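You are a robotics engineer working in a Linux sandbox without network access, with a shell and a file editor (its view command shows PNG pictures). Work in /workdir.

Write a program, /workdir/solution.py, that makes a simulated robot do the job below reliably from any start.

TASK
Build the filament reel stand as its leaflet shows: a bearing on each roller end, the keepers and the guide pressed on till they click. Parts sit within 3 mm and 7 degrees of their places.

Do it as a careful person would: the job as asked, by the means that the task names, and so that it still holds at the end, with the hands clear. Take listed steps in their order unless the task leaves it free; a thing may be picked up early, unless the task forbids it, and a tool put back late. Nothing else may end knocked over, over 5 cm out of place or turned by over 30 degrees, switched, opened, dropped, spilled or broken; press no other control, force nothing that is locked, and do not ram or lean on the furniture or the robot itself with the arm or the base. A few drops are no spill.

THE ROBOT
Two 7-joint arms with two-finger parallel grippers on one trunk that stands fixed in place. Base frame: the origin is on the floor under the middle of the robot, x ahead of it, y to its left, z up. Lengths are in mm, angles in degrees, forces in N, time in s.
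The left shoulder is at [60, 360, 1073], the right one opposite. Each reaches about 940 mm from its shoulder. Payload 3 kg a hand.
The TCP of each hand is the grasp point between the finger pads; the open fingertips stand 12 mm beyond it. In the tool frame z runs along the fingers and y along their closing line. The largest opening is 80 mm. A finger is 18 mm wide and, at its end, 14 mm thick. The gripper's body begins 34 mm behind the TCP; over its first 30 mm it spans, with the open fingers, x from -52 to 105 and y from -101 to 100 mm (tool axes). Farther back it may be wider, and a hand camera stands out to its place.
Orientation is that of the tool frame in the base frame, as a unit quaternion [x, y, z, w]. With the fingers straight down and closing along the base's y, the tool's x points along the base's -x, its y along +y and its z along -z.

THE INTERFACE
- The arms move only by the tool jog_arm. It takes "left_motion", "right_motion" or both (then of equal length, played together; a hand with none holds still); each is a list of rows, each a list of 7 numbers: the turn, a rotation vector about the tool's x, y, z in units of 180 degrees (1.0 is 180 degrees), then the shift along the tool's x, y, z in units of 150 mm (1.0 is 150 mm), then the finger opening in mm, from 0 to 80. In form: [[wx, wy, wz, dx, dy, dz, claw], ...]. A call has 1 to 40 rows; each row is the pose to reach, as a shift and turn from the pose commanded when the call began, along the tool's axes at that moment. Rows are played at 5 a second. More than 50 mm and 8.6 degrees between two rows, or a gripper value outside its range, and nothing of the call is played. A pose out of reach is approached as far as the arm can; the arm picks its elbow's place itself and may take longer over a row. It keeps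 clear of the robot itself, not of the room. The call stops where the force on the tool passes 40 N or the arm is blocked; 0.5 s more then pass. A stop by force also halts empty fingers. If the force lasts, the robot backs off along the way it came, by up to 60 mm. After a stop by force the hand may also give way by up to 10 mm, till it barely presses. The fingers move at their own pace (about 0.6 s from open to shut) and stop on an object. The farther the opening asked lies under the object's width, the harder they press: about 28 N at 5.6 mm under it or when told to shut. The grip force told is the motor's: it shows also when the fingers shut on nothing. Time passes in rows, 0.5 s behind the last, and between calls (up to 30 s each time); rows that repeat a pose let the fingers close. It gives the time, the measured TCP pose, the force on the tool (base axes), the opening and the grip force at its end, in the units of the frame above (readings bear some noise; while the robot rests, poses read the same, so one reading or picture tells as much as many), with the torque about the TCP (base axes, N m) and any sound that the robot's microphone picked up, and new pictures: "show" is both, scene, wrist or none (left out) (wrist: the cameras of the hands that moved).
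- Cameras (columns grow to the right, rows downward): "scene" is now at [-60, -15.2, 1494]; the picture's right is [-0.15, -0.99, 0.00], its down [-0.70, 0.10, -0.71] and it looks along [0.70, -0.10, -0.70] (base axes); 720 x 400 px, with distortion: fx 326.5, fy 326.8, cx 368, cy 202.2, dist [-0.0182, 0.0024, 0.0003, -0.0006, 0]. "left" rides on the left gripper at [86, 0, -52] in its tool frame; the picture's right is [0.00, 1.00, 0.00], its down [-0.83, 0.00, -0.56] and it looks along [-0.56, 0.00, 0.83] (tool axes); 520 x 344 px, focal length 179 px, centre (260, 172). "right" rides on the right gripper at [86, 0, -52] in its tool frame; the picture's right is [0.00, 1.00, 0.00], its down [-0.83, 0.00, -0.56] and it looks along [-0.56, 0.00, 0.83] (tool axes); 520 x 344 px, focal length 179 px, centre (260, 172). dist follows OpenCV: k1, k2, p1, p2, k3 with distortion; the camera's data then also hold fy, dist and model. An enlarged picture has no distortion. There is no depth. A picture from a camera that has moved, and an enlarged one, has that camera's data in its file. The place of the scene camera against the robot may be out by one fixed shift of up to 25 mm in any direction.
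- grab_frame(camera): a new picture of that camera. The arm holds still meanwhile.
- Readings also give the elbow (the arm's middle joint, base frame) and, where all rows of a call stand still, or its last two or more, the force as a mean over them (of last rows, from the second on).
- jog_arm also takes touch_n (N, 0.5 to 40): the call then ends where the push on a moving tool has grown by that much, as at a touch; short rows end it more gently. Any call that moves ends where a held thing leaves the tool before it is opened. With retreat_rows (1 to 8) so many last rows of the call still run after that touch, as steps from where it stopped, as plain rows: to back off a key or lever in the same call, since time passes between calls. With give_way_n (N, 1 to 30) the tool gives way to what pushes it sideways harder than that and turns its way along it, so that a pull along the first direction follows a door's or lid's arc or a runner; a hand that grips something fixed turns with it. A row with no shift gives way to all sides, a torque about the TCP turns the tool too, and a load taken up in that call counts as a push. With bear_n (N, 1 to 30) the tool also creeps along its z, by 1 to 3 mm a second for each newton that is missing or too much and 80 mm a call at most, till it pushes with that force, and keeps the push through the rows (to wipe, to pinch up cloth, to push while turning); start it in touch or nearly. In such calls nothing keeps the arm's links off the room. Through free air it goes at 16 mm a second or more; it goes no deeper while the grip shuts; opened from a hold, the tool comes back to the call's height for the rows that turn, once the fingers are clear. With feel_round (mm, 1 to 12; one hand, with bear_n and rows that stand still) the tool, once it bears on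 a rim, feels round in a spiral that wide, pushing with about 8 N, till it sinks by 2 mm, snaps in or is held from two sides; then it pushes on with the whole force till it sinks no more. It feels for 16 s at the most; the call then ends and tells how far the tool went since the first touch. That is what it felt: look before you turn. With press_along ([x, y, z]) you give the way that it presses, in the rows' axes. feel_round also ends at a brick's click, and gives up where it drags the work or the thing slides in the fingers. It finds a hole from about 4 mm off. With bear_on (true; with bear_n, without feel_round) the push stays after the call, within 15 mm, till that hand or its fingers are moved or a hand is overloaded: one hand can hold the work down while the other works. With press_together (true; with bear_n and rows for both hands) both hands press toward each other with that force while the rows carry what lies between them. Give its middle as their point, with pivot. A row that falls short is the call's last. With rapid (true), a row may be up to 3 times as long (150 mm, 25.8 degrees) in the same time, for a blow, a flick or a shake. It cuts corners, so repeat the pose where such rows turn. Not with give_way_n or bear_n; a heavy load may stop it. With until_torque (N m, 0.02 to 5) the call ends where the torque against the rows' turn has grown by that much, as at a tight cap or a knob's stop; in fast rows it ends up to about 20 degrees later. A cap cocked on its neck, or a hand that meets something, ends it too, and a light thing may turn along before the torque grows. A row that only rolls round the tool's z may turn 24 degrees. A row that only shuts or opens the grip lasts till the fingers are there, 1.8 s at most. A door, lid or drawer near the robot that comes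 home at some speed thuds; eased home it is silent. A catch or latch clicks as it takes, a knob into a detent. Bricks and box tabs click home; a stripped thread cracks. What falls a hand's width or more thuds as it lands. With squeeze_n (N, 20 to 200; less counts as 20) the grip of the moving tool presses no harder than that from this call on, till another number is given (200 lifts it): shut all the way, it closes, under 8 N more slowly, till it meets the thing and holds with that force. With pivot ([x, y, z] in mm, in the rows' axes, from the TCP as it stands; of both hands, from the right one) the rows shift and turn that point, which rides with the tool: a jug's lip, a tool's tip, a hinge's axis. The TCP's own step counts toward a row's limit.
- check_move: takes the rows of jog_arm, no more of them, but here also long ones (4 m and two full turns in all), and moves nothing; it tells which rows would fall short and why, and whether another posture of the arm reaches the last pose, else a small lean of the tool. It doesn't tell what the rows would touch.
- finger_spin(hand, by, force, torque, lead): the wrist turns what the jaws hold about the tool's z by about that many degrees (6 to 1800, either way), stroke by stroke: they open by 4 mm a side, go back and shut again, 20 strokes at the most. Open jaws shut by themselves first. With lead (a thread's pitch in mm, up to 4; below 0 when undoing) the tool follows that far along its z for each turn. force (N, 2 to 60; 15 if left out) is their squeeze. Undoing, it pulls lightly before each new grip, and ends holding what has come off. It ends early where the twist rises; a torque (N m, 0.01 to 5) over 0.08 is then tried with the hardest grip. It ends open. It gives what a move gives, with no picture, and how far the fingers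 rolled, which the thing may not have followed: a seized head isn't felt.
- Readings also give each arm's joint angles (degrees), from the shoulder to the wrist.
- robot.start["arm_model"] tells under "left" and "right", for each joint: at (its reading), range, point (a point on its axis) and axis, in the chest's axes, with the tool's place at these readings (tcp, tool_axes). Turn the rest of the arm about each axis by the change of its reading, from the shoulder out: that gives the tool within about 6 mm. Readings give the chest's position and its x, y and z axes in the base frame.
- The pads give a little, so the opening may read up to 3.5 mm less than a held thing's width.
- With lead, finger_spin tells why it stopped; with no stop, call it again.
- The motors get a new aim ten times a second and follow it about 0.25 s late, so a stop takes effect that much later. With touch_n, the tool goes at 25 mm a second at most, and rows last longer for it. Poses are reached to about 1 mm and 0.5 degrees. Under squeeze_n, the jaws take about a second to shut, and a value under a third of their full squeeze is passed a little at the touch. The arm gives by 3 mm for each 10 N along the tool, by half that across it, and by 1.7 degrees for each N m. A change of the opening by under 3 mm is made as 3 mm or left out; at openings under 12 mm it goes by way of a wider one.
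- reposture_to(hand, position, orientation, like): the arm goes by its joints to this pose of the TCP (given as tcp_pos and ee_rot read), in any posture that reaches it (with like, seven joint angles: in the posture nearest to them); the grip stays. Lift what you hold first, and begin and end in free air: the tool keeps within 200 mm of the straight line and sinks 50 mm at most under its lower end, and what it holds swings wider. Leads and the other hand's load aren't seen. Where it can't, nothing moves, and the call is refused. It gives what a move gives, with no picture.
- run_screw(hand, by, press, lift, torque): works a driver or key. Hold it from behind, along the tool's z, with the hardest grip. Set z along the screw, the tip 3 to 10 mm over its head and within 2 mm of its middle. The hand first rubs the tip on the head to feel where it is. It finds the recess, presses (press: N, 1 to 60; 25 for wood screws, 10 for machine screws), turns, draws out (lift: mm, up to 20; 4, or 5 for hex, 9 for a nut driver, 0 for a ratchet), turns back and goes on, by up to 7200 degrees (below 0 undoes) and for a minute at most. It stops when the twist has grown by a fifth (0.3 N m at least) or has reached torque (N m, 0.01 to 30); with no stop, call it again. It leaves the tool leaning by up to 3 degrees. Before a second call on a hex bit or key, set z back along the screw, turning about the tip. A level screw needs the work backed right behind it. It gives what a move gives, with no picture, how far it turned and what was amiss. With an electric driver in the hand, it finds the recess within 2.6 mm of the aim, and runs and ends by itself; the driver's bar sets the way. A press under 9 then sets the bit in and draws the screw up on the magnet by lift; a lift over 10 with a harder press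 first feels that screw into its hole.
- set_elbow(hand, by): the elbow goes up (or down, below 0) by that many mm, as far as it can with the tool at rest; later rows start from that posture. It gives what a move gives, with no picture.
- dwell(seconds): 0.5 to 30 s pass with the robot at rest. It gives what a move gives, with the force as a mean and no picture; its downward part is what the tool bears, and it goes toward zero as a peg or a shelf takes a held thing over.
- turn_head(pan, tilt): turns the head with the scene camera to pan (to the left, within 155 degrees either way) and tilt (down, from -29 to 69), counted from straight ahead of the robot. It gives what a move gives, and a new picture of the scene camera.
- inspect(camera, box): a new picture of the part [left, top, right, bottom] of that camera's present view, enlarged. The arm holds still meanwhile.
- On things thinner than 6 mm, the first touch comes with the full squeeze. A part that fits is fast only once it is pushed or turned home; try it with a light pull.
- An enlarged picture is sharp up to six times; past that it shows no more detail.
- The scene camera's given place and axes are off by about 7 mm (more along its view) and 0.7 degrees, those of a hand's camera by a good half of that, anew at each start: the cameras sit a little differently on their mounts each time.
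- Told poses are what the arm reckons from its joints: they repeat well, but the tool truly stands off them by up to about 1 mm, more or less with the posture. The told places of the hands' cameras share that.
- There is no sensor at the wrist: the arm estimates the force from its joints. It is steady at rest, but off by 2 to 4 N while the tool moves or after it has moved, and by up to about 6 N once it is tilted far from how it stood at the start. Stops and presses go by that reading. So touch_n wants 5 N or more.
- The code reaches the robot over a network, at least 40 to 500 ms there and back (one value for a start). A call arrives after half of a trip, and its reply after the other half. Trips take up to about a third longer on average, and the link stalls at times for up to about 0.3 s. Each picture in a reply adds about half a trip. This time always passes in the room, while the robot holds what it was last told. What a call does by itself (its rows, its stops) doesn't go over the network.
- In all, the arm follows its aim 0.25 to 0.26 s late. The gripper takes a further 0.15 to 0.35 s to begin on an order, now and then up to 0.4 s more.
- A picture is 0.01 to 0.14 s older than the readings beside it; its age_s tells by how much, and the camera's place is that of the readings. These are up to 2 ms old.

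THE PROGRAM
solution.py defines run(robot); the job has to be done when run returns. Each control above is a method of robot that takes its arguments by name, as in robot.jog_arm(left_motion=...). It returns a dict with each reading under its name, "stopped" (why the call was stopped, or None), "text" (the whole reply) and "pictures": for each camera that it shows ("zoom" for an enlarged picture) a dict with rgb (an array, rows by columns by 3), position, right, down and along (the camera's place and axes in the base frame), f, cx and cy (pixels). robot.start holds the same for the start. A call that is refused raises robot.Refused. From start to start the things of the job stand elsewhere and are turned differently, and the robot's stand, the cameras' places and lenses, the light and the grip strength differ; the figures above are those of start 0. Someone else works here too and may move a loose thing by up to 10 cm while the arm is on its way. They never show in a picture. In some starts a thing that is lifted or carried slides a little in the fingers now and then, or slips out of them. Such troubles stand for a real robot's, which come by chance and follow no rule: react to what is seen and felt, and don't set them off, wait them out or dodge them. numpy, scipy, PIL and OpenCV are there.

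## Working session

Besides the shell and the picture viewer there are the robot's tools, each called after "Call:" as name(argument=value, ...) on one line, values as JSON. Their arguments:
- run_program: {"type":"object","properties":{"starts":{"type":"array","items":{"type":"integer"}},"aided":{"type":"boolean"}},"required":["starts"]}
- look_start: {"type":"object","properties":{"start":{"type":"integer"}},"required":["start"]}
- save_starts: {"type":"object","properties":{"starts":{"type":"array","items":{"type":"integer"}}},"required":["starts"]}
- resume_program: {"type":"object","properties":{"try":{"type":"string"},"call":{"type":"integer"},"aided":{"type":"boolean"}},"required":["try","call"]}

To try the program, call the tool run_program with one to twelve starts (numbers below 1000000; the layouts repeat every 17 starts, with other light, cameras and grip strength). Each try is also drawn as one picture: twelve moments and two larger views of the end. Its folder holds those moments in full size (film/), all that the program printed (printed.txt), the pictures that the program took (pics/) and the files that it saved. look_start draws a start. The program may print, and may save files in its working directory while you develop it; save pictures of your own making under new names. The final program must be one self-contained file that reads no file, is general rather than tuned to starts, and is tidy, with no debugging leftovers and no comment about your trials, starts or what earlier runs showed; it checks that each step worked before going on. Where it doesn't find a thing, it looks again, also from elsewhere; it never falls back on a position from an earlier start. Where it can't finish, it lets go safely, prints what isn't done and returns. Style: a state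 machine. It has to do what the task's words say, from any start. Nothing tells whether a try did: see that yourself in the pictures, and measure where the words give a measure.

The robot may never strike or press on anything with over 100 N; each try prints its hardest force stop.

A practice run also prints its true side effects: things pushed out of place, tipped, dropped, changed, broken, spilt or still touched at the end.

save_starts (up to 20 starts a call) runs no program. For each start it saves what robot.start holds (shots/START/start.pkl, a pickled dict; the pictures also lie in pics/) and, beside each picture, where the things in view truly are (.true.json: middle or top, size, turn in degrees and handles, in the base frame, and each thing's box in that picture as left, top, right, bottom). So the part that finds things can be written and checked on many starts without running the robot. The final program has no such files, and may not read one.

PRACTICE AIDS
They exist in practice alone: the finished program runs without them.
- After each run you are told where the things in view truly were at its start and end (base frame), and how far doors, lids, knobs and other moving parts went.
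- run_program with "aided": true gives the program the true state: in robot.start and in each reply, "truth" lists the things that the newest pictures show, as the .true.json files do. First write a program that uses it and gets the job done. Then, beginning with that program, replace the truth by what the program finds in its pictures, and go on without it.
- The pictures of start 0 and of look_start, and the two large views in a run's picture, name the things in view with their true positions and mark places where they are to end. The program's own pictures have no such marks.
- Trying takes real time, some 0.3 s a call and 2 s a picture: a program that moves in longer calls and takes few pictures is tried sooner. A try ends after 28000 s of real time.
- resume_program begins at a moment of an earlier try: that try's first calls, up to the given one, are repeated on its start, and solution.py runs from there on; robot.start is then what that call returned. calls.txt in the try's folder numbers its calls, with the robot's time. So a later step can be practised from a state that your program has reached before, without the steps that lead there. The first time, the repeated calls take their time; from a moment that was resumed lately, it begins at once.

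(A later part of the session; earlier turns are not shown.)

```bash
cd /workdir && cat src/g_*.py src/h_*.py
```

```text
# ---------------------------------------------------------------- what stands on the table

@dataclass(eq=False)
class Thing:
    """A part or a board. A fitted part also has its seat, in the base's frame."""
    kind: Kind
    pose: np.ndarray
    seat: np.ndarray = None
    lost: bool = False

    @property
    def solid(self):
        return self.kind.shape, self.pose

    @property
    def cloud(self):
        return apply(self.pose, self.kind.shape.cloud)

    @property
    def corners(self):
        return apply(self.pose, self.kind.shape.corners)

    @property
    def middle(self):
        return apply(self.pose, self.kind.shape.middle)


def level_match(own, seen):
    """The level pose that best lays the points own (x, y) on seen, and the worst miss."""
    own, seen = np.array(own) @ (1, 1j), np.array(seen) @ (1, 1j)
    angle = np.angle(np.vdot(own - own.mean(), seen - seen.mean()))
    offsets = seen - own * np.exp(1j * angle)
    pose = shift(offsets.mean().real, offsets.mean().imag, TABLE) @ turn(z=np.degrees(angle))
    return pose, np.abs(offsets - offsets.mean()).max()


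class Room:
    """The things found so far, the table's edges, and all else as a cloud of clutter."""

    MAP = np.dstack([*np.mgrid[440:1120:5, -760:520:5], np.full((136, 256), TABLE)])
    LEAFLET_LEAN = 0.32
    LEFT_END = 380

    def __init__(self, view):
        """Takes the surroundings from an overview of the table."""
        self.things = []
        x, y = self.MAP[:, 0, 0], self.MAP[0, :, 1]
        seen = view.frames(self.MAP) & ~view.read(view.silhouette(view.covers, 4), self.MAP)
        rows, columns = (x > 570) & (x < 850), np.abs(y + 100) < 350
        self.wood = np.median(view.read(view.tints, self.MAP[seen & np.outer(rows, columns)]), 0)
        wooden = seen & view.read(view.painted("wood", self.wood), self.MAP)
        wooden = blobs(grown(grown(wooden, -1), 1), 0)[0]
        self.front = np.median(x[wooden.argmax(0)][columns])
        self.right = np.median(y[wooden.argmax(1)][rows])
        broad = grown(grown(~wooden, -9), 9) & np.outer(x > 800, y > self.right + 20)
        paper = grown(seen & broad & view.read(view.painted("plain", self.wood), self.MAP), -1)
        paper[-1] = True
        feet = x[paper.argmax(0)] - 8
        self.back = (feet + 0.4 * np.abs(y - y[:, None])).min(1)
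        self.clutter = np.vstack([level(np.c_[self.back + self.LEAFLET_LEAN * z, y][::2], TABLE + z)
                                  for z in range(0, 280, 10)])

    def on_table(self, points, margin=0.0):
        x, y = points[..., 0], points[..., 1]
        back = np.interp(y, self.MAP[0, :, 1], self.back)
        inside = (x > self.front + margin) & (x < back - margin) & (y > self.right + margin)
        return inside & (y < self.LEFT_END)

    def of_kind(self, kind):
        return [thing for thing in self.things if thing.kind is kind]

    def loose(self, kind):
        return [thing for thing in self.of_kind(kind) if thing.seat is None]

    def missing(self):
        return [kind for kind, count in COUNTS.items() if len(self.of_kind(kind)) < count]

    @property
    def base(self):
        return self.of_kind(BASE)[0]

    @property
    def stand(self):
        return [thing for thing in self.things if thing.kind is BASE or thing.seat is not None]

    def move_stand(self, pose):
        for thing in self.stand:
            thing.pose = pose if thing.kind is BASE else pose @ thing.seat

    def next_step(self):
        """The first kind of part that is not yet all fitted, and its free seats."""
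        for kind, seats in STEPS:
            free = [seat for seat in seats if not any(t.seat is seat for t in self.things)]
            if free:
                return kind, free
        return None, []

    def covers(self, things):
        """What may hide these things."""
        return [other.solid for other in self.things if other.kind.colour and other not in things
                and length(other.middle - things[0].middle) < 220]

    def place_boards(self):
        """Tells where the wooden boards lie from the parts that they carry."""
        for board, perches in PERCHES.items():
            carried = {kind: [t.pose[:2, 3] for t in self.loose(kind)
                              if abs(t.pose[2, 3] - TABLE - kind.perch) < 4] for kind in perches}
            seen = sum(carried.values(), [])
            if len(seen) < min(5, sum(map(len, perches.values()))):
                continue
            orders = [itertools.permutations(perches[kind], len(carried[kind])) for kind in perches]
            matches = [level_match(sum(order, ()), seen) for order in itertools.product(*orders)]
            pose, miss = min(matches, key=lambda match: match[1])
            if miss < 10:
                self.things = [t for t in self.things if t.kind is not board] + [Thing(board, pose)]


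# ---------------------------------------------------------------- finding the parts

def postures(kind):
    """The ways in which a part may lie at the origin of the table, at all headings."""
    usual = [shift(z=TABLE + kind.perch) @ kind.rests[0]] if kind.perch else []
    step = 7.5 if length(kind.shape.high - kind.shape.low) > 100 else 22.5
    found = []
    for lying in usual + [kind.lying(rest) for rest in kind.rests]:
        for yaw in np.arange(0, 360, step):
            pose = turn(z=yaw) @ lying
            if yaw and (kind.is_round and lying[2, 2] > 0.9
                        or any(np.allclose(pose, lying @ twin) for twin in kind.twins)):
                break
            found.append(pose)
    return found


def guesses(view, kind, mask):
    """The few poses in which a part lies best within the mask and along the picture's edges."""
    soft = cv2.blur(mask.astype(np.float32), (5, 5))
    hull = cv2.convexHull(view.grid[mask].astype(np.int32))
    inside = cv2.fillConvexPoly(np.zeros(mask.shape, np.uint8), hull, 1) > 0
    pitch = max(2, int(np.sqrt(inside.sum() / 450)))
    pixels = view.grid[::pitch, ::pitch][inside[::pitch, ::pitch]]
    filled = []
    for posture in postures(kind):
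        middle = apply(posture, kind.shape.middle)
        offsets = view.on_level(pixels, middle[2]) - middle
        fills = view.read(soft, offsets[:, None] + apply(posture, kind.shape.skin)).mean(1)
        best = np.argsort(-fills)[:60]
        filled.append((fills[best], np.array([shift(*o) @ posture for o in offsets[best]])))
    rated = []
    for fills, poses in sorted(filled, key=lambda pair: -pair[0][0])[:40]:
        outline = Outline(view, kind.shape, poses[0], (), 50)
        if fills[0] > 0.5 and outline.pixel_length > 30:
            merits = fills - 0.7 * outline.misfits(poses, 2 * pitch + 4)
            rated.append((merits.max(), poses[merits.argmax()]))
    return [pose for _, pose in sorted(rated, key=lambda pair: -pair[0])[:8]]


def flat_spread(doubt, twist):
    """The spread of a thing that keeps its height and its level."""
    return doubt, doubt, 0.1, 0.1, 0.1, twist


def unexplained(room, view, colour):
    """The pixels of this colour on the table that belong to no known part."""
    known = [thing.solid for thing in room.things if thing.kind.colour] + view.covers
    mask = view.painted(colour, room.wood) & ~view.silhouette(known, view.focal / 90)
    if colour == "plain":
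        mask &= ~grown(view.painted("blue", room.wood), 2)
    height = TABLE if colour == "plain" else TABLE + 15
    return mask & room.on_table(view.on_level(view.grid, height), 4)


def spot(room, view, kind, region):
    """The part of this kind that lies in a region of the view, or None."""
    mask = grown(grown(unexplained(room, view, kind.colour) & region, -1), 1)
    if not mask.any():
        return None
    place = view.on_level(view.grid[mask].mean(0), TABLE)
    if mask.sum() < 0.5 * np.prod(np.sort(kind.shape.high - kind.shape.low)[::2]) * (
            view.focal / length(place - view.eye)) ** 2:
        return None
    covers = room.covers([Thing(kind, shift(*place))])
    twist = 450 / length(kind.shape.high - kind.shape.low)
    best, merit = None, 1.2
    for guess in guesses(view, kind, mask):
        fit = Fit([(view, kind.shape)], guess, flat_spread(3, twist), None, covers, 1500)
        shown = view.silhouette([(kind.shape, fit.pose)])
        fill, share = mask[shown].sum() / (shown.sum() + 1), shown[mask].mean()
        if fit.merit > 0.5 and fill > 0.4 and fit.merit + 0.5 * (fill + share) > merit:
            best, merit = Thing(kind, fit.pose), fit.merit + 0.5 * (fill + share)
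            note("~spot " + kind.name, fit, fill, share)
    return best


def search(room, hand, overview):
    """Looks closely at the unexplained patches of an overview while parts are missing."""
    for colour in ("blue", "orange", "plain"):
        patches = blobs(grown(unexplained(room, overview, colour), 1), 20)
        patches.sort(key=lambda patch: length(
            overview.on_level(overview.grid[patch].mean(0), TABLE) - WORKPLACE) - patch.sum() / 3)
        for patch in patches[:16]:
            kinds = [kind for kind in room.missing() if kind.colour == colour]
            if not kinds:
                break
            view = hand.look(overview.on_level(overview.grid[patch], TABLE))
            region = overview.read(grown(patch, 2), view.on_level(view.grid, TABLE))
            for kind in kinds:
                while kind in room.missing() and (thing := spot(room, view, kind, region)):
                    room.things.append(thing)
    room.place_boards()


def forget_moved(room, overview):
    """Drops the loose parts that the overview does not show where they were."""
    room.things = [thing for thing in room.things if not thing.lost]
    for thing in [t for t in room.things if t.kind.colour and t not in room.stand]:
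        skin = apply(thing.pose, thing.kind.shape.skin)
        skin = skin[overview.shows(skin, room.covers([thing]))]
        painted = grown(overview.painted(thing.kind.colour, room.wood), 2)
        if len(skin) > 15 and overview.read(painted, skin).mean() < 0.75:
            note("forgets " + thing.kind.name, overview.read(painted, skin).mean())
            room.things.remove(thing)


def locate(room, hand, thing):
    """Corrects the pose of a loose part from close by, and seeks it anew if it is not there."""
    kind, covers = thing.kind, room.covers([thing])
    view = hand.look(thing.corners, margin=14)
    twist = 250 / length(kind.shape.high - kind.shape.low)
    mistakes = [0, 90] if kind is GUIDE else [0, 180] if len(kind.twins) == 1 else [0]
    about = shift(*thing.middle)
    fit = max((Fit([(view, kind.shape)], about @ turn(z=z) @ inverse(about) @ thing.pose,
                   flat_spread(3, twist), about, covers, 5000) for z in mistakes),
              key=lambda fit: fit.merit)
    note("locate " + kind.name, fit)
    if fit.merit > 0.5:
        thing.pose = fit.pose
    else:
        room.things.remove(thing)
        search(room, hand, hand.overview())


def fit_stand(room, views, parts, doubt, centre):
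    """The base's pose as these parts of the stand show it near the centre, or None."""
    shape = Group([(part.kind.shape, turn() if part.kind is BASE else part.seat) for part in parts])
    fit = Fit([(view, shape) for view in views], levelled(room.base.pose, TABLE),
              (doubt, doubt, 0.35, 0.15, 0.15, doubt / 2.5), shift(*centre), room.covers(parts),
              1500 * int(doubt))
    note("stand", fit)
    return fit.pose if fit.merit > 0.42 else None


def locate_stand(room, hand, view=None):
    """Finds the stand again; tells whether it is about where it was."""
    before, centre = room.base.pose, room.base.middle
    pose = fit_stand(room, [view or hand.look(room.base.corners, 14)], room.stand, 4, centre)
    if pose is None:
        rough = fit_stand(room, [hand.overview()], room.stand, 40, centre)
        if rough is not None:
            room.move_stand(rough)
            view = hand.look(room.base.corners, 14)
            pose = fit_stand(room, [view], room.stand, 4, room.base.middle)
    room.move_stand(before if pose is None else pose)
    room.base.lost = pose is None and len(room.stand) == 1
    return pose is not None and max(apart(before, pose)) < 8


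def fit_load(room, hand, view):
    """Corrects how the held part sits between the fingers."""
    load = hand.load
    if load.grasp.by_corner:
        shape, frame = SEAL, load.thing.pose
        spreads = [(2, 2, 0.01, 0.01, 0.01, 0.01)]
    else:
        shape, frame = load.thing.kind.shape, hand.pose
        spreads = [(1, 0.3, 0.7, 0.2, 1.2, 0.2), (5, 0.3, 4, 0.3, 12, 0.3)]
    best = None
    for spread in spreads:
        if not best or best.merit < 0.7:
            fit = Fit([(view, shape)], load.thing.pose, spread, frame, room.covers([load.thing]))
            best = fit if not best or fit.merit > best.merit + 0.05 else best
    note("load " + load.thing.kind.name, best)
    if best.merit < 0.42:
        raise Setback(f"the {load.thing.kind.name} is not seen in the fingers")
    load.hold, load.thing.pose = inverse(hand.pose) @ best.pose, best.pose


def confirm_seat(room, hand, thing, seat):
    """Looks whether a part sits in this seat, and records what it sees."""
    kind, rest = thing.kind, [part for part in room.stand if part is not thing]
    thing.pose = room.base.pose @ seat
    view = hand.look(thing.corners, margin=3000 / length(thing.middle - place_of(hand.pose @ hand.mount)))
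    base = fit_stand(room, [view], rest, 3, thing.middle)
    goal = thing.pose if base is None else base @ seat
    fit = Fit([(view, kind.shape)], goal, (0.6, 0.6, 0.4, 1, 1, 1), None, room.covers([thing]), 2000)
    if fit.score < 0.55:
        wide = Fit([(view, kind.shape)], goal, (3, 3, 4, 6, 6, 4), None, room.covers([thing]))
        fit = wide if wide.merit > max(0.55, fit.merit + 0.15) else fit
    note("sits " + kind.name, fit)
    distance, angle = apart(goal, fit.pose)
    thing.lost = fit.score < 0.42
    sits = not thing.lost and distance < 2.8 and angle < 6
    thing.seat, thing.pose = (seat, thing.pose) if sits else (None, fit.pose)
    return bool(sits)
```

```bash
cd /workdir && cat src/i_*.py src/j_*.py
```

```text
# ---------------------------------------------------------------- planning grasps and paths

CRUISE = TABLE + 80
SPARE_OPENING = 11


class Obstacles:
    """Some things and the fixed surroundings. Gaps to them are told less a safety margin."""

    def __init__(self, room, things):
        self.wall = room.right - 12
        self.points = np.vstack([room.clutter] + [thing.cloud for thing in things])
        self.tree = cKDTree(self.points, balanced_tree=False)

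    def gap(self, points, radius=0.0):
        nearest = self.tree.query(points, distance_upper_bound=radius + 40)[0].min()
        return min(nearest, points[:, 1].min() - self.wall, points[:, 2].min() - TABLE) - radius

    def hand_gap(self, tool, opening):
        boxes = np.vstack([finger_boxes(opening), PALM])
        margins = np.r_[[1.0] * 6, [3.5] * len(PALM)]
        middles, halves = boxes.mean(1), np.ptp(boxes, axis=1) / 2
        lowest = (apply(tool, middles) - halves @ np.abs(tool[:3, :3]).T).min(0)
        gap = min(lowest[1] - self.wall - 5, 4 * (lowest[2] - TABLE - 0.8), 30)
        if gap < 0:
            return gap
        local = apply(inverse(tool), self.points)
        local = local[(np.abs(local - (26, 0, -74)) < (110, 133, 116)).all(1)].astype(np.float32)
        outside = np.maximum(np.abs(local[:, None] - middles) - halves, 0)
        return (length(outside) - margins).min(initial=gap)

    def arm_gap(self, chain, joints):
        tool, points, axes = chain.forward(joints)
        balls = [points[i] + side * axes[i] for i in (3, 5) for side in (-65, 0, 65)]
        balls += [(points[3] + points[5]) / 2, apply(tool, (0, 0, -205))]
        return self.gap(np.array(balls), 68)


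@dataclass
class Reach:
    """A way to have the tool on a part: at the part's pose @ twin @ tip @ grip."""
    twin: np.ndarray
    tip: np.ndarray
    grip: np.ndarray
    joints: np.ndarray
    cost: float

    def tool(self, pose):
        return pose @ self.twin @ self.tip @ self.grip


@dataclass
class Plan:
    """A part goes to its seat or to a spot on the table, or it drags the stand along a path."""
    hand: Hand
    thing: Thing
    grasp: Grasp
    pick: Reach
    place: Reach = None
    seat: np.ndarray = None
    spot: np.ndarray = None
    path: list = None

    @property
    def cost(self):
        return self.grasp.cost + self.pick.cost + (self.place.cost if self.place else 0)


def posture_for(hand, tool, obstacles):
    """The easiest joints for a pose of the tool, and their cost."""
    best = None, np.inf
    for swivel in (0, -25, 25, -50, 50):
        if abs(swivel) / 50 >= best[1]:
            break
        joints = hand.chain.solve(tool, swivel)
        slack = hand.chain.slack(joints)
        if slack > 5 and (gap := obstacles.arm_gap(hand.chain, joints)) > 0:
            cost = abs(swivel) / 50 + max(0, 16 - slack) / 4 + max(0, 25 - gap) / 10
            best = min(best, (joints, cost), key=lambda option: option[1])
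    return best


def lowest_finger(tool):
    return apply(tool, [(-8.8, 0, 12), (8.8, 0, 12)])[:, 2].min()


def best_reach(hand, obstacles, kind, pose, grasp, grip, tips=(turn(),), offsets=((0, 0, 0),),
               spare=0.0):
    """The easiest way to a part at this pose that is free at all the offsets, or None."""
    options, best = [], None
    for twin, tip in itertools.product(kind.twins, tips):
        part = pose @ twin @ tip
        rise = np.clip(TABLE + 2.5 - lowest_finger(part @ grip), 0, 11)
        tool = shift(z=rise) @ part @ grip
        if tool[2, 2] < -0.3 and abs(tool[2, 1]) < (0.1 if grasp.by_corner else 0.45):
            cost = 7 * abs(tool[2, 1]) + angle_between(tool[:3, 2], -UP) / 30
            cost += 0 if tip is tips[0] else 0.7
            options.append((cost, twin, tip, inverse(part) @ tool, tool))
    for cost, twin, tip, raised, tool in sorted(options, key=lambda option: option[0]):
        if best and cost > best.cost - 0.2:
            break
        gap = min(obstacles.hand_gap(shift(*offset) @ tool, grasp.width + SPARE_OPENING)
                  for offset in offsets) - spare
        cost += max(0, 5 - gap) / 3
        if gap > 0 and not (best and cost > best.cost):
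            joints, strain = posture_for(hand, tool, obstacles)
            if cost + strain < (best.cost if best else np.inf):
                best = Reach(twin, tip, raised, joints, cost + strain)
    return best


def picks(room, hands, things, seating=True):
    """All ways to pick up one of these things, the easiest first."""
    plans = []
    for thing in things:
        obstacles = Obstacles(room, [other for other in room.things if other is not thing])
        for hand, grasp in itertools.product(hands, thing.kind.grasps):
            if grasp.seats or not seating:
                pick = best_reach(hand, obstacles, thing.kind, thing.pose, grasp, grasp.pose,
                                  thing.kind.tips)
                plans += [Plan(hand, thing, grasp, pick)] if pick else []
    return sorted(plans, key=lambda plan: plan.cost)


def placing(plan, obstacles, pose, spare=0.0):
    """How the plan's hand brings its part to this pose. A bearing goes in along its axis."""
    kind = plan.thing.kind
    offsets = [out * pose[:3, 2] for out in ((9, 27) if kind is BEARING else (0,))]
    return best_reach(plan.hand, obstacles, kind, pose, plan.grasp, plan.pick.grip,
                      offsets=offsets, spare=spare)


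def plan_seating(room, options, seats):
    """The easiest way from one of these picks straight to a seat, for the most awkward part."""
    best = {}
    for thing in {plan.thing for plan in options}:
        obstacles = Obstacles(room, [other for other in room.things if other is not thing])
        for plan, seat in itertools.product([p for p in options if p.thing is thing], seats):
            if thing in best and plan.cost > best[thing].cost:
                break
            place = placing(plan, obstacles, room.base.pose @ seat)
            if place and (thing not in best or plan.cost + place.cost < best[thing].cost):
                best[thing] = replace(plan, place=place, seat=seat)
    choose = max if options and options[0].thing.kind is CHEEK else min
    return choose(best.values(), key=lambda plan: plan.cost, default=None)


def plan_set_down(room, options, preference, serves=lambda pose: True):
    """A way to stand one of the picked parts on the free spot that the preference rates lowest."""
    spots = Room.MAP[::5, ::5].reshape(-1, 3)
    for plan in options[:12]:
        kind = plan.thing.kind
        obstacles = Obstacles(room, [other for other in room.things if other is not plan.thing])
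        flat = cKDTree(obstacles.points[:, :2])
        poses = [shift(*spot[:2], 8) @ turn(z=yaw) @ kind.lying(kind.rests[0])
                 for spot in sorted(spots[room.on_table(spots, 30)], key=preference)
                 for yaw in range(0, 360, 45)]
        free = (pose for pose in poses
                if room.on_table(outline := apply(pose, kind.shape.cloud[::8]), 15).all()
                and flat.query(outline[:, :2], distance_upper_bound=30)[0].min() > 28)
        for pose in itertools.islice(free, 120):
            place = placing(plan, obstacles, pose)
            if place and place.cost < 5 and serves(shift(z=-8) @ pose):
                return replace(plan, place=place, spot=pose)
    return None


def sliding_paths(start, end):
    """Level paths in short steps: straight there, shifting first, and turning first."""
    step = step_between(start, end)
    for corners in ([], [nudged(start, step * (1, 1, 1, 0, 0, 0))],
                    [nudged(start, step * (0, 0, 0, 1, 1, 1))]):
        stops = [start, *corners, end]
        yield [pose for a, b in zip(stops, stops[1:]) for pose in line(a, b, 8, 4)]


def plan_drag(room, hands, options, seats):
    """A way to slide the stand to where as many of the seats as can be are in reach."""
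    start, others = room.base.pose, [thing for thing in room.things if thing not in room.stand]
    around, own = Obstacles(room, others), Obstacles(room, room.stand)
    flat = cKDTree(around.points[:, :2])
    rim = BASE.shape.cloud[BASE.shape.cloud[:, 2] < 3][::2]

    def clearance(pose):
        points = apply(pose, rim)
        gap = flat.query(points[:, :2], distance_upper_bound=20)[0].min()
        return gap if room.on_table(points, -10).all() else -1

    def served(pose):
        return sum(any(around.hand_gap(pose @ shift(*27 * out) @ tool, 40) > 4
                       and around.hand_gap(pose @ tool, 40) > 4
                       and posture_for(hand, pose @ tool, around)[1] < 2
                       for hand, tool, out in ways) for ways in approaches)

    def follows(plan, path):
        joints, tool = plan.pick.joints, plan.pick.tool(plan.thing.seat)
        for pose in path[::-2][::-1]:
            joints = plan.hand.chain.follow(pose @ tool, joints)
            if (plan.hand.chain.slack(joints) < 8 or around.hand_gap(pose @ tool, 25) < 2
                    or around.arm_gap(plan.hand.chain, joints) < 5):
                return False
        return True

    distinct = list({(plan.hand, plan.grasp): plan for plan in options}.values())[:8]
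    approaches = [[(plan.hand, tool, seat[:3, 2] * plan.grasp.by_corner)
                   for plan in distinct for twin in plan.thing.kind.twins
                   if abs((tool := seat @ twin @ plan.pick.grip)[2, 1]) < 0.1 and tool[2, 2] < 0
                   and own.hand_gap(start @ shift(*9 * seat[:3, 2] * plan.grasp.by_corner) @ tool,
                                    plan.grasp.width + SPARE_OPENING) > 0] for seat in seats]
    goals = [shift(x, y, start[2, 3]) @ turn(z=yaw) for x in range(610, 790, 22)
             for y in range(-330, 140, 18) for yaw in range(0, 360, 15)]
    goals.sort(key=lambda goal: np.dot(apart(start, goal), (0.01, 0.006)) + 2 * abs(goal[1, 0])
               + length(place_of(goal) - WORKPLACE) / 100)
    handles = picks(room, hands, room.of_kind(CHEEK))[:30]
    least, best, most = min(7, clearance(start) - 1), None, 0
    for goal in goals:
        if most < len(seats) and clearance(goal) > 12 and (count := served(goal)) > most:
            paths = [path for path in sliding_paths(start, goal)
                     if min(map(clearance, path)) > least]
            for path, plan in itertools.product(paths, handles):
                if follows(plan, path):
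                    best, most = replace(plan, path=path), count
                    break
    return best


def lifted(hand, tool, height=CRUISE, loaded=True):
    """The tool's pose, raised until the hand and its load are above this height."""
    points = [box_corners(*box) for box in np.vstack([finger_boxes(hand.opening), PALM])]
    if hand.load and loaded:
        points.append(apply(hand.load.hold, hand.load.thing.kind.shape.corners))
    return shift(z=max(0, height - apply(tool, np.vstack(points))[:, 2].min())) @ tool


def travel(room, hand, target, joints=None):
    """Brings the tool to cruising height above the target, clear of everything on the way."""
    load, chain = hand.load, hand.chain
    obstacles = Obstacles(room, [t for t in room.things if not (load and t is load.thing)])
    if joints is None and (joints := posture_for(hand, target, obstacles)[0]) is None:
        raise Setback(f"the {hand.side} arm has no posture for its goal")

    def gap(joints):
        tool = chain.forward(joints)[0]
        gaps = [obstacles.hand_gap(tool, hand.opening), obstacles.arm_gap(chain, joints)]
        if load:
            gaps.append(obstacles.gap(apply(tool @ load.hold, load.thing.kind.shape.cloud[::3])))
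        return min(gaps)

    ends, ways = [lifted(hand, hand.aim), lifted(hand, target)], []
    for rise, inward in ((0, 0), (35, 0), (50, 0.3), (90, 0.6), (130, 0.9)):
        vias = [shift(*inward * (WORKPLACE - (60, 0, 0) - place_of(end))[:2], rise) @ end
                for end in ends]
        first, last = chain.follow(vias[0], hand.joints), chain.follow(vias[1], joints)
        if first is not None and chain.slack(last) > 1:
            count = int(np.abs(last - first).max() / 5) + 5
            gaps = [gap(joints) for joints in np.linspace(first, last, count)]
            ways.append((min(gaps), vias, last))
            if min(gaps) > min(16, max(4, gaps[0] - 2), max(4, gaps[-1] - 2)):
                break
    least, vias, last = max(ways, key=lambda way: way[0], default=(0, None, None))
    if least <= 0:
        raise Setback(f"the {hand.side} arm has no free way")
    hand.through(ends[0], vias[0])
    if np.abs(last - hand.joints).max() > 1.5:
        hand.swing(vias[1], last)
    hand.through(ends[1])


# ---------------------------------------------------------------- handling the parts

FIRM_TOUCH = 11
LIGHT_TOUCH = 7
DITHERS = [(0, 0), (1, 0), (-1, 0), (0, 0), (0, 1), (0, -1), (0, 0), (2, 0), (-2, 0)]


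def lower_onto(hand, tool):
    """Lowers the open fingers round a part."""
    if hand.aim[2, 3] > tool[2, 3] + 30:
        hand.through(shift(z=hand.aim[2, 3] - tool[2, 3]) @ tool, shift(z=26) @ tool)
    if hand.go(tool, 5, touch_n=FIRM_TOUCH):
        raise Setback("the fingers met something on their way down")


def close_on(hand, thing, grasp, hold, opening=0):
    hand.grip(opening)
    if abs(hand.width + 1 - grasp.width) > 2.3:
        hand.play([hand.aim] * 3)
    note("closed", hand.width)
    if abs(hand.width + 1 - grasp.width) > 2.3:
        raise Setback(f"the fingers did not close well on the {thing.kind.name}")
    hand.load = Load(thing, grasp, hold)


def take_part(plan):
    hand, tool = plan.hand, plan.pick.tool(plan.thing.pose)
    hand.grip(plan.grasp.width + SPARE_OPENING + 25 * abs(tool[2, 1]))
    lower_onto(hand, tool)
    close_on(hand, plan.thing, plan.grasp, inverse(plan.pick.grip))


def take_bearing(room, plan):
    """Feels for the bearing's top, then pinches its upper rim with the corners of the pads."""
    hand, thing = plan.hand, plan.thing
    tool = plan.pick.tool(thing.pose)
    hand.opening = 0.0
    hand.go(shift(z=20) @ tool, 15)
    if not (hand.go(shift(z=6) @ tool, 4, touch_n=FIRM_TOUCH)
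            or hand.go(shift(z=-3) @ tool, 1.1, touch_n=LIGHT_TOUCH)):
        thing.lost = True
        raise Setback("no bearing was felt")
    level_felt = hand.pose[2, 3] - hand.offset[2] - CORNER_BITE
    note("felt", level_felt - tool[2, 3])
    hand.back_off(7 * UP, 4)
    hand.grip(plan.grasp.width + SPARE_OPENING)
    locate(room, hand, thing)
    if thing not in room.things:
        raise Setback("the bearing has moved")
    tool = plan.pick.tool(thing.pose)
    tool[2, 3] = level_felt + hand.offset[2]
    hand.go(tool, 3)
    for _ in range(3):
        excess = hand.pose[2, 3] - tool[2, 3]
        note("~excess", excess)
        if abs(excess) < 0.45:
            break
        hand.through(shift(z=3) @ hand.aim, shift(z=-excess / 2) @ hand.aim, pace=3)
    close_on(hand, thing, plan.grasp, inverse(plan.grasp.pose), plan.grasp.width - 5)
    hand.go(shift(z=12) @ hand.aim, 3)


def put_down(hand, tool):
    """Lowers the load until it stands, and lets it go."""
    tool = lifted(hand, shift(z=-14) @ tool, TABLE + 1.5, loaded=False)
    hand.go(shift(z=35) @ tool, 5, touch_n=FIRM_TOUCH) or hand.go(tool, 2.5, touch_n=LIGHT_TOUCH)
    let_go(hand)


def let_go(hand):
    hand.grip(min(80, hand.width + SPARE_OPENING))
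    hand.back_off(45 * UP, 12)
    hand.grip(80)


def sight_seat(room, plan, far_view):
    """The pose that the held part is to get, as the parts that take it show it from close by."""
    hand, kind = plan.hand, plan.thing.kind
    goal = Thing(kind, room.base.pose @ plan.seat @ plan.place.twin)
    tool = goal.pose @ inverse(hand.load.hold)
    aside = 0 if kind in (POST, GUIDE) else 22 * np.sign(tool[:3, 1] @ (room.base.middle - goal.middle))
    hand.go(shift(z=kind.entry + 13) @ tool @ shift(y=aside), 20)
    view = hand.look(np.vstack([goal.corners, plan.thing.corners]), margin=22)
    fit_load(room, hand, view)
    near = cKDTree(goal.cloud)
    takers = [part for part in room.stand if near.query(part.cloud)[0].min() < 4]
    base = fit_stand(room, [far_view, view], takers, 1.5, goal.middle)
    if base is None:
        base = fit_stand(room, [view], takers, 4, goal.middle)
    if base is None:
        raise Setback(f"the seat of the {kind.name} is not seen")
    return base @ plan.seat


def seat_from_above(room, plan, far_view):
    """Lines the held part up by sight, lowers it into its seat and presses it home."""
    hand, kind = plan.hand, plan.thing.kind
    for attempt, dither in enumerate(DITHERS):
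        if attempt % 3 == 0:
            if attempt:
                hand.go(lifted(hand, hand.aim))
                far_view = hand.look(room.base.corners, 14)
                locate_stand(room, hand, far_view)
            goal = sight_seat(room, plan, far_view) @ shift(y=0.4 * (kind is KEEPER))
        tool = goal @ plan.place.twin @ inverse(hand.load.hold)
        tool = shift(*apply(turn(z=heading(tool[:3, 1]) - 90), (*dither, 0))) @ tool
        hand.through(shift(z=kind.entry + 11) @ tool, shift(z=kind.entry + 4) @ tool, pace=10)
        hand.clicked = False
        hand.go(shift(z=-2.5) @ tool, 2, touch_n=LIGHT_TOUCH)
        note("touch", hand.pose[2, 3] - tool[2, 3])
        if hand.pose[2, 3] < tool[2, 3] + 3:
            break
        hand.back_off(5 * UP, 3)
    else:
        raise Setback(f"the {kind.name} does not go in")
    for _ in range(3 if kind.press else 0):
        hand.press(kind.press)
        note("pressed", hand.pose[2, 3] - tool[2, 3], hand.clicked)
        if hand.clicked or not kind.clicks:
            break
    if kind.clicks and not hand.clicked:
        raise Setback(f"the {kind.name} did not click")
    let_go(hand)


def sight_pin(room, plan, goal):
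    """The bearing's goal, moved across its axis to where the roller's pin is seen; or None."""
    hand = plan.hand
    view = hand.look(np.vstack([apply(goal, BEARING.shape.corners), plan.thing.corners]))
    fit_load(room, hand, view)
    fit = Fit([(view, PIN_TIP)], goal, (1, 1, 0.01, 0.01, 0.01, 0.01), goal, [plan.thing.solid], 4000)
    note("pin", fit)
    return fit.pose if fit.merit > 0.5 else None


def seat_bearing(room, plan):
    """Lines the bearing up with the roller's pin by sight, starts it on and pushes it flush."""
    hand = plan.hand

    def tool(out, up=0.3):
        return shift(z=up) @ goal @ shift(z=out) @ inverse(hold)

    for _ in range(5):
        goal, hold = room.base.pose @ plan.seat @ plan.place.twin, hand.load.hold
        for stops in ([(22, 30), (13, 16)], [(13, 0.3), (10.5, 0.3)]):
            hand.through(*[tool(*stop) for stop in stops], pace=12)
            goal, hold = sight_pin(room, plan, goal), hand.load.hold
            if goal is None:
                raise Setback("the roller's pin is not seen")
        hand.through(tool(12.5), tool(9), tool(4.2), pace=1.7)
        pin = sight_pin(room, plan, goal)
        note("miss", *([] if pin is None else [place_of(inverse(pin) @ plan.thing.pose), place_of(inverse(goal) @ plan.thing.pose)]))
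        if pin is not None and length((inverse(pin) @ plan.thing.pose)[:2, 3]) < 0.33:
            break
        hand.go(tool(13), 3)
        hand.go(lifted(hand, tool(22)))
        locate_stand(room, hand)
    else:
        raise Setback("the bearing does not go onto its pin")
    hand.go(tool(2.2), 1)
    hand.grip(30)
    hold = inverse(plan.grasp.pose)
    hand.go(tool(10), 4)
    hand.grip(0)
    hand.go(tool(CORNER_BITE - 1.4), 2, touch_n=FIRM_TOUCH)
    hand.back_off(10 * goal[:3, 2], 3)
    hand.opening = 60.0
    hand.go(tool(18, 35), 12)


def drag_stand(room, plan):
    """Slides the stand over the table by one of its cheeks."""
    hand = plan.hand
    take_part(plan)
    grip = inverse(room.base.pose) @ hand.aim
    path = [levelled(pose, room.base.pose[2, 3]) @ grip for pose in plan.path]
    hand.play(line(hand.aim, path[0], 8, 4) + path[1:], touch_n=20)
    hand.load = None
    room.move_stand(hand.pose @ inverse(grip))
    let_go(hand)
```

```bash
cd /workdir && cat src/k_*.py exp/dev.py tools/b.sh tools/ed.py tools/ov.py tools/replay.py exp/lib.py exp/p1.py
```

```text
# ---------------------------------------------------------------- the job, as a state machine

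PARKS = {"left": shift(450, 470, 1020) @ DOWN, "right": shift(430, -340, 1060) @ DOWN}
LOOKOUTS = [("right", shift(620, -190, 1040) @ DOWN),
            ("left", shift(630, 50, 1000) @ DOWN),
            ("right", shift(700, -330, 980) @ turn(z=90) @ DOWN),
            ("right", shift(690, -150, 990) @ turn(z=170) @ DOWN),
            ("left", shift(680, 120, 980) @ turn(z=-90) @ DOWN)]
MOST_SETBACKS = 4
MOST_PLANS = 30


class Job:
    """Each state is a method that returns the next state."""

    def __init__(self, robot):
        self.troubles = Setback, robot.Refused
        self.hands = {side: Hand(robot, side) for side in ("right", "left")}
        self.room = self.plan = None
        self.setbacks = self.plans = 0

    def run(self):
        state = self.start
        while state:
            try:
                note("== " + state.__name__, self)
                state = state()
            except self.troubles as trouble:
                print("Setback:", trouble)
                self.setbacks += 1
                state = self.recover if self.setbacks < MOST_SETBACKS else self.finish

    def bring(self, hand, target, joints=None):
        """Parks the other hand, and brings this one above the target."""
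        for side, other in self.hands.items():
            if other is not hand and max(apart(other.aim, PARKS[side])) > 5:
                travel(self.room, other, PARKS[side])
        travel(self.room, hand, target, joints)
        if not hand.load:
            hand.grip(80)
            if not hand.calibrated:
                hand.calibrate()

    def start(self):
        for side, target in (("left", PARKS["left"]), LOOKOUTS[0]):
            hand = self.hands[side]
            hand.swing(target, hand.chain.solve(target))
            hand.calibrate()
        self.room = Room(hand.overview())
        return self.survey

    def survey(self):
        """Looks over the table, from one place after another while a part is missing."""
        room = self.room
        for side, target in LOOKOUTS:
            hand = self.hands[side]
            self.bring(hand, target)
            overview = hand.overview()
            if room.stand:
                locate_stand(room, hand)
            forget_moved(room, overview)
            search(room, hand, overview)
            kind, seats = room.next_step()
            for seat in seats:
                if room.stand and kind in room.missing():
                    thing = Thing(kind, seat)
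                    room.things += [thing] * confirm_seat(room, hand, thing, seat)
            if not room.missing():
                break
        return self.choose

    def choose(self):
        """Plans the leaflet's next step, or a move that makes it possible."""
        room, hands = self.room, list(self.hands.values())
        kind, seats = room.next_step()
        self.plans += 1
        if kind is None or self.plans > MOST_PLANS:
            return self.finish
        if not room.stand or not room.loose(kind):
            raise Setback(f"no {kind.name if room.stand else 'base'} is found")
        options = picks(room, hands, room.loose(kind))
        self.plan = plan_seating(room, options, seats)
        if not self.plan and options and kind in (ROLLER, BEARING):
            self.plan = plan_drag(room, hands, options, seats)
        if not self.plan:
            self.plan = plan_set_down(room, picks(room, hands, room.loose(kind), seating=False),
                                      lambda spot: length(spot - WORKPLACE))
        if not self.plan:
            raise Setback(f"there is no way to fit a {kind.name}")
        return self.drag if self.plan.path else self.take

    def drag(self):
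        plan = self.plan
        self.bring(plan.hand, plan.pick.tool(plan.thing.pose), plan.pick.joints)
        if not locate_stand(self.room, plan.hand):
            return self.survey
        drag_stand(self.room, plan)
        return self.choose if locate_stand(self.room, plan.hand) else self.survey

    def take(self):
        room, plan, expected = self.room, self.plan, self.plan.thing.pose
        self.bring(plan.hand, plan.pick.tool(expected), plan.pick.joints)
        locate(room, plan.hand, plan.thing)
        if plan.thing not in room.things:
            return self.survey if plan.thing.kind in room.missing() else self.choose
        distance, angle = apart(expected, plan.thing.pose)
        if distance > 8 or angle > 12:
            return self.choose
        if plan.grasp.by_corner:
            take_bearing(room, plan)
        else:
            take_part(plan)
        return self.set_down if plan.seat is None else self.fit

    def set_down(self):
        plan = self.plan
        self.bring(plan.hand, plan.place.tool(plan.spot), plan.place.joints)
        put_down(plan.hand, plan.place.tool(plan.spot))
        plan.thing.pose = shift(z=-8) @ plan.spot
        locate(self.room, plan.hand, plan.thing)
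        return self.survey

    def fit(self):
        room, plan = self.room, self.plan
        hand, thing, goal = plan.hand, plan.thing, room.base.pose @ plan.seat
        approach = goal @ shift(z=22) if thing.kind is BEARING else goal
        self.bring(hand, plan.place.tool(approach), plan.place.joints)
        view = hand.look(np.vstack([thing.corners, room.base.corners]), margin=12)
        fit_load(room, hand, view)
        if not locate_stand(room, hand, view):
            raise Setback("the stand is not where it was")
        if thing.kind is BEARING:
            seat_bearing(room, plan)
        else:
            seat_from_above(room, plan, view)
        if not confirm_seat(room, hand, thing, plan.seat):
            raise Setback(f"the {thing.kind.name} does not sit in its place")
        return self.choose

    def recover(self):
        """Gets the hands clear, with what they hold set down, and looks at everything anew."""
        if not self.room:
            return self.start
        for hand in self.hands.values():
            if hand.load:
                hand.back_off(place_of(lifted(hand, hand.aim)) - place_of(hand.aim), 10)
                held = Plan(hand, hand.load.thing, hand.load.grasp,
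                            Reach(turn(), turn(), inverse(hand.load.hold), hand.joints, 0.0))
                self.plan = plan_set_down(self.room, [held], lambda spot: length(spot - WORKPLACE))
                return self.set_down if self.plan else self.finish
            if hand.aim[2, 3] < CRUISE:
                let_go(hand)
        return self.survey

    def finish(self):
        for side, hand in self.hands.items():
            try:
                if hand.aim[2, 3] < CRUISE - 20:
                    let_go(hand)
                travel(self.room, hand, PARKS[side])
            except self.troubles as trouble:
                print("Could not park:", trouble)
        kind, seats = self.room.next_step()
        print(f"Not done: {kind.name}" if kind else "The stand is built.")


def run(robot):
    Job(robot).run()


# ---- development only
import pickle, time, os, zlib, traceback
np.set_printoptions(precision=2, suppress=True, linewidth=200)
DEV = dict(n=0, calls=0, t=0, truth={}, out='.', log=[], t0=time.time())
def _say(*a): DEV['log'].append(' '.join(map(str, a)))
def _overlay(view, outlines, pose, text):
    im = (255 * (cv2.cvtColor(view.rgb, cv2.COLOR_RGB2BGR) / 255.) ** .75).astype(np.uint8)
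    for o in outlines:
        for x, y in o.drawn(pose)[0].round().astype(int):
            if 0 <= x < 519 and 0 <= y < 343: im[y, x] = (0, 255, 0); im[y + 1, x] = (0, 255, 0)
    cv2.putText(im, text, (3, 14), 0, 0.5, (0, 255, 255), 1)
    return im
def note(tag, *args):
    words = []
    for a in args:
        if isinstance(a, (Fit, View)):
            DEV['n'] += 1; n = DEV['n']
            if isinstance(a, View):
                cv2.imwrite(f"{DEV['out']}/o{n:03d}.jpg", _overlay(a, [], None, f'{n} {tag}')); words.append(f'#{n}'); continue
            d = inverse(a.frame) @ a.pose @ inverse(a.guess) @ a.frame
            words.append(f'#{n} s{a.score:.2f} m{a.merit:.2f} at{place_of(a.pose).round(1)} d{np.r_[place_of(d), turn_of(d)].round(2)}')
            if a.outlines: cv2.imwrite(f"{DEV['out']}/o{n:03d}.jpg", _overlay(a.outlines[-1].view, a.outlines[-1:], a.pose, f'{n} {tag} {a.score:.2f}'))
            if 'keep' in DEV: DEV['keep'][n] = a
        elif isinstance(a, Job):
            DEV['job'] = a; p = a.plan
            if tag[3:] in ('take', 'drag'):
                T = p.pick.tool(p.thing.pose)
                words.append(f"{p.thing.kind.name} {p.hand.side} at{place_of(T).round()} lean{angle_between(T[:3,2],-UP):.0f} cost{p.cost:.1f}" + (f' seat{place_of(p.seat)}' if p.seat is not None else f' to{step_between(np.eye(4),p.path[-1] if p.path else p.spot).round()}' if p.path or p.spot is not None else ''))
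            words.append(f"t{DEV['t']:.0f}")
        else: words.append(str(np.round(a, 2)) if not isinstance(a, (str, bool)) else str(a))
    _say(f"c{DEV['calls']}", tag, *words)
class Taped:
    def __init__(s, robot): s.robot, s.start, s.Refused, s.tape = robot, robot.start, robot.Refused, [robot.start]
    def __getattr__(s, name):
        def call(**kw):
            DEV['calls'] += 1
            try: r = getattr(s.robot, name)(**kw)
            except s.Refused as e: s.tape.append((name, kw, str(e))); raise
            small = dict(r, pictures={k: dict(p, rgb=cv2.imencode('.png', p['rgb'])[1]) for k, p in r.get('pictures', {}).items()})
            s.tape.append((name, kw, small)); DEV['t'] = r.get('t', DEV['t'])
            for l in r.get('text', '').splitlines():
                if l.startswith('heard'): _say(f"c{DEV['calls']}", '   ', l)
            if r.get('stopped') and 'touch_n' not in kw: _say(f"c{DEV['calls']}", '    STOP', r['stopped'])
            return r
        return call
_print = print
def print(*a): _say('!!', *a); _print(*a)
def run(robot):
    taped = Taped(robot)
    try: Job(taped).run()
    except Exception: print(traceback.format_exc()[-900:])
    _print(f"real {time.time()-DEV['t0']:.0f}s cpu {time.process_time():.0f}s")
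    pickle.dump(taped.tape, open('tape.pkl', 'wb')); open('log.txt', 'w').write('\n'.join(DEV['log']) + '\n')
#!/bin/sh
cd /workdir; cat src/*.py "$@" > solution.py; python -m py_compile solution.py
def sub(p,*pairs):
    p='/workdir/'+p;s=open(p).read()
    for a,b in zip(pairs[::2],pairs[1::2]):
        assert s.count(a)==1,(p,a,s.count(a))
        s=s.replace(a,b)
    open(p,'w').write(s)
def span(p,a,b,new):
    p='/workdir/'+p;s=open(p).read();assert s.count(a)==1,(a,s.count(a))
    i=s.index(a);j=s.index(b,i+1) if b else len(s)
    open(p,'w').write(s[:i]+new+s[j:])
import sys
sys.path.insert(0,'/workdir/tools')
from mont import mont
import glob
d=sorted(glob.glob('/workdir/runs/'+sys.argv[1]+'*'))[0] if not sys.argv[1].startswith('/') else sys.argv[1]
mont([f'{d}/o{int(n):03d}.jpg' for n in sys.argv[4:]],'/workdir/view/a.png',int(sys.argv[2]),float(sys.argv[3]),False)
import pickle,glob,cv2,os,sys
def folder(r): return sorted(glob.glob('/workdir/runs/'+r+'*'))[0]
class Stop(BaseException): pass
class Fake:
    class Refused(Exception): pass
    def __init__(s,tape,upto): s.start=tape[0];s.tape=tape;s.i=0;s.upto=upto or len(tape)-1
    def __getattr__(s,name):
        def call(**kw):
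            s.i+=1
            if s.i>s.upto: raise Stop
            n,k,r=s.tape[s.i]
            if n!=name: print('diverged at',s.i,n,name);raise Stop
            if isinstance(r,str): raise s.Refused(r)
            return dict(r,pictures={k:dict(p,rgb=cv2.imdecode(p['rgb'],1)) for k,p in r['pictures'].items()})
        return call
def replay(r,upto=None,code=None):
    d=folder(r);G={'__name__':'__main__'}
    exec(compile(open(code or d+'/solution.py').read(),code or d+'/solution.py','exec'),G)
    os.makedirs('/tmp/rp',exist_ok=True);G['DEV'].update(keep={},out='/tmp/rp');G['_print']=lambda *a:0
    F=G['Fit'];init=F.__init__
    def wrapped(s,sights,guess,spread,frame=None,covers=(),*a,**k): s.dev=sights[-1][1],covers;s.sights=list(sights);init(s,sights,guess,spread,frame,covers,*a,**k)
    F.__init__=wrapped
    try: G['Job'](G['Taped'](Fake(pickle.load(open(d+'/tape.pkl','rb')),upto))).run()
    except Stop: pass
    return G
import sys,pickle,glob,time,json
for f in sorted(glob.glob('/workdir/src/*.py')): exec(compile(open(f).read(),f,'exec'))
sys.path.insert(0,'/workdir/tools')
from mont import mont
np.set_printoptions(precision=2,suppress=True,linewidth=200)
def campose(p): return pose_from([p['right'],p['down'],p['along']],p['position'])
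def canvas(view,sc=1.0,g=0.75):
    im=cv2.resize(cv2.cvtColor(view.rgb,cv2.COLOR_RGB2BGR),None,fx=sc,fy=sc,interpolation=cv2.INTER_CUBIC)
    return (255*(im/255.)**g).astype(np.uint8)
def dots(im,uv,sc=1.0,col=(0,255,0)):
    for u in (uv+0.5)*sc-0.5:
        x,y=int(round(u[0])),int(round(u[1]))
        if 0<=x<im.shape[1] and 0<=y<im.shape[0]: im[y,x]=col
    return im
def over(view,shape,pose,sc=1.0,im=None,col=(0,255,0),covers=()):
    if im is None: im=canvas(view,sc)
    o=Outline(view,shape,pose,covers,2000)
    return dots(im,o.drawn(pose)[0],sc,col)
def label(im,t): cv2.putText(im,t,(3,14),0,0.45,(0,255,255),1);return im
from layouts import things as layout_things
def true_pose(t):
    n=t['name'];c=t['centre'];Y=turn(z=t['yaw'])
    if n=='reel stand base': return BASE,shift(c[0],c[1],TABLE)@Y@shift(-17.5)
    if n=='side cheek': return CHEEK,shift(c[0],c[1],c[2]-23.5 if c[2]>766 else TABLE)@Y
    if n=='reel roller': return ROLLER,shift(*c)@Y@turn(z=90)@turn(y=90)
    if n=='black-sealed bearing': return BEARING,shift(c[0],c[1],761.5)
    if n=='bearing keeper': return KEEPER,shift(c[0],c[1],c[2]-.5)@Y@shift(0,-1.5)
    if n=='guide post': return POST,shift(c[0],c[1],c[2]-27)@Y
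    if n=='filament guide': return GUIDE,shift(c[0],c[1],c[2]-14)@Y
    if n=='roller parts board': return ROLLER_BOARD,shift(c[0],c[1],TABLE)@Y@turn(z=90)
    if n=='keeper board': return KEEPER_BOARD,shift(c[0],c[1],TABLE)@Y@turn(z=90)
    return None,None
from replay import replay,folder
def note(*a): pass
exec(open('/workdir/exp/lib.py').read())
class R: pass
for s in map(int,sys.argv[1:]):
    r=R();r.start=pickle.load(open(f'shots/{s}/start.pkl','rb'))
    hands=[Hand(r,'right'),Hand(r,'left')]
    p=r.start['pictures']['right'];h=hands[0]
    g=Shape([f for lo,hi in [*finger_boxes(81)+[(-4,-4,-4),(4,4,4)],((-24,-103,-50),(24,103,-33))] for f in block(*zip(lo,hi))])
    room=Room(View(p,campose(p),[(g,h.pose)]))
    room.things=[Thing(*true_pose(t)) for t in layout_things(s) if true_pose(t)[0] and 'board' not in t['name']];room.place_boards()
    out=f'{s} ({room.back.min():.0f}):';t0=time.time()
    for it in range(25):
        kind,seats=room.next_step()
        if not kind: break
        opts=picks(room,hands,room.loose(kind));plan=plan_seating(room,opts,seats)
        if plan:
            T=plan.pick.tool(plan.thing.pose)
            out+=f' {kind.name[:2]}{plan.hand.side[0].upper()}{angle_between(T[:3,2],-UP):.0f}/{plan.cost:.0f}'
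            plan.thing.seat=plan.seat;room.move_stand(room.base.pose);continue
        if opts and kind in(ROLLER,BEARING) and (plan:=plan_drag(room,hands,opts,seats)):
            out+=f' DRAG{step_between(room.base.pose,plan.path[-1])[[0,1,5]].round().astype(int)}';room.move_stand(plan.path[-1]);continue
        out+=f' STUCK {kind.name} {len(opts)}';break
    print(out,f'{time.time()-t0:.0f}s',flush=True)
```

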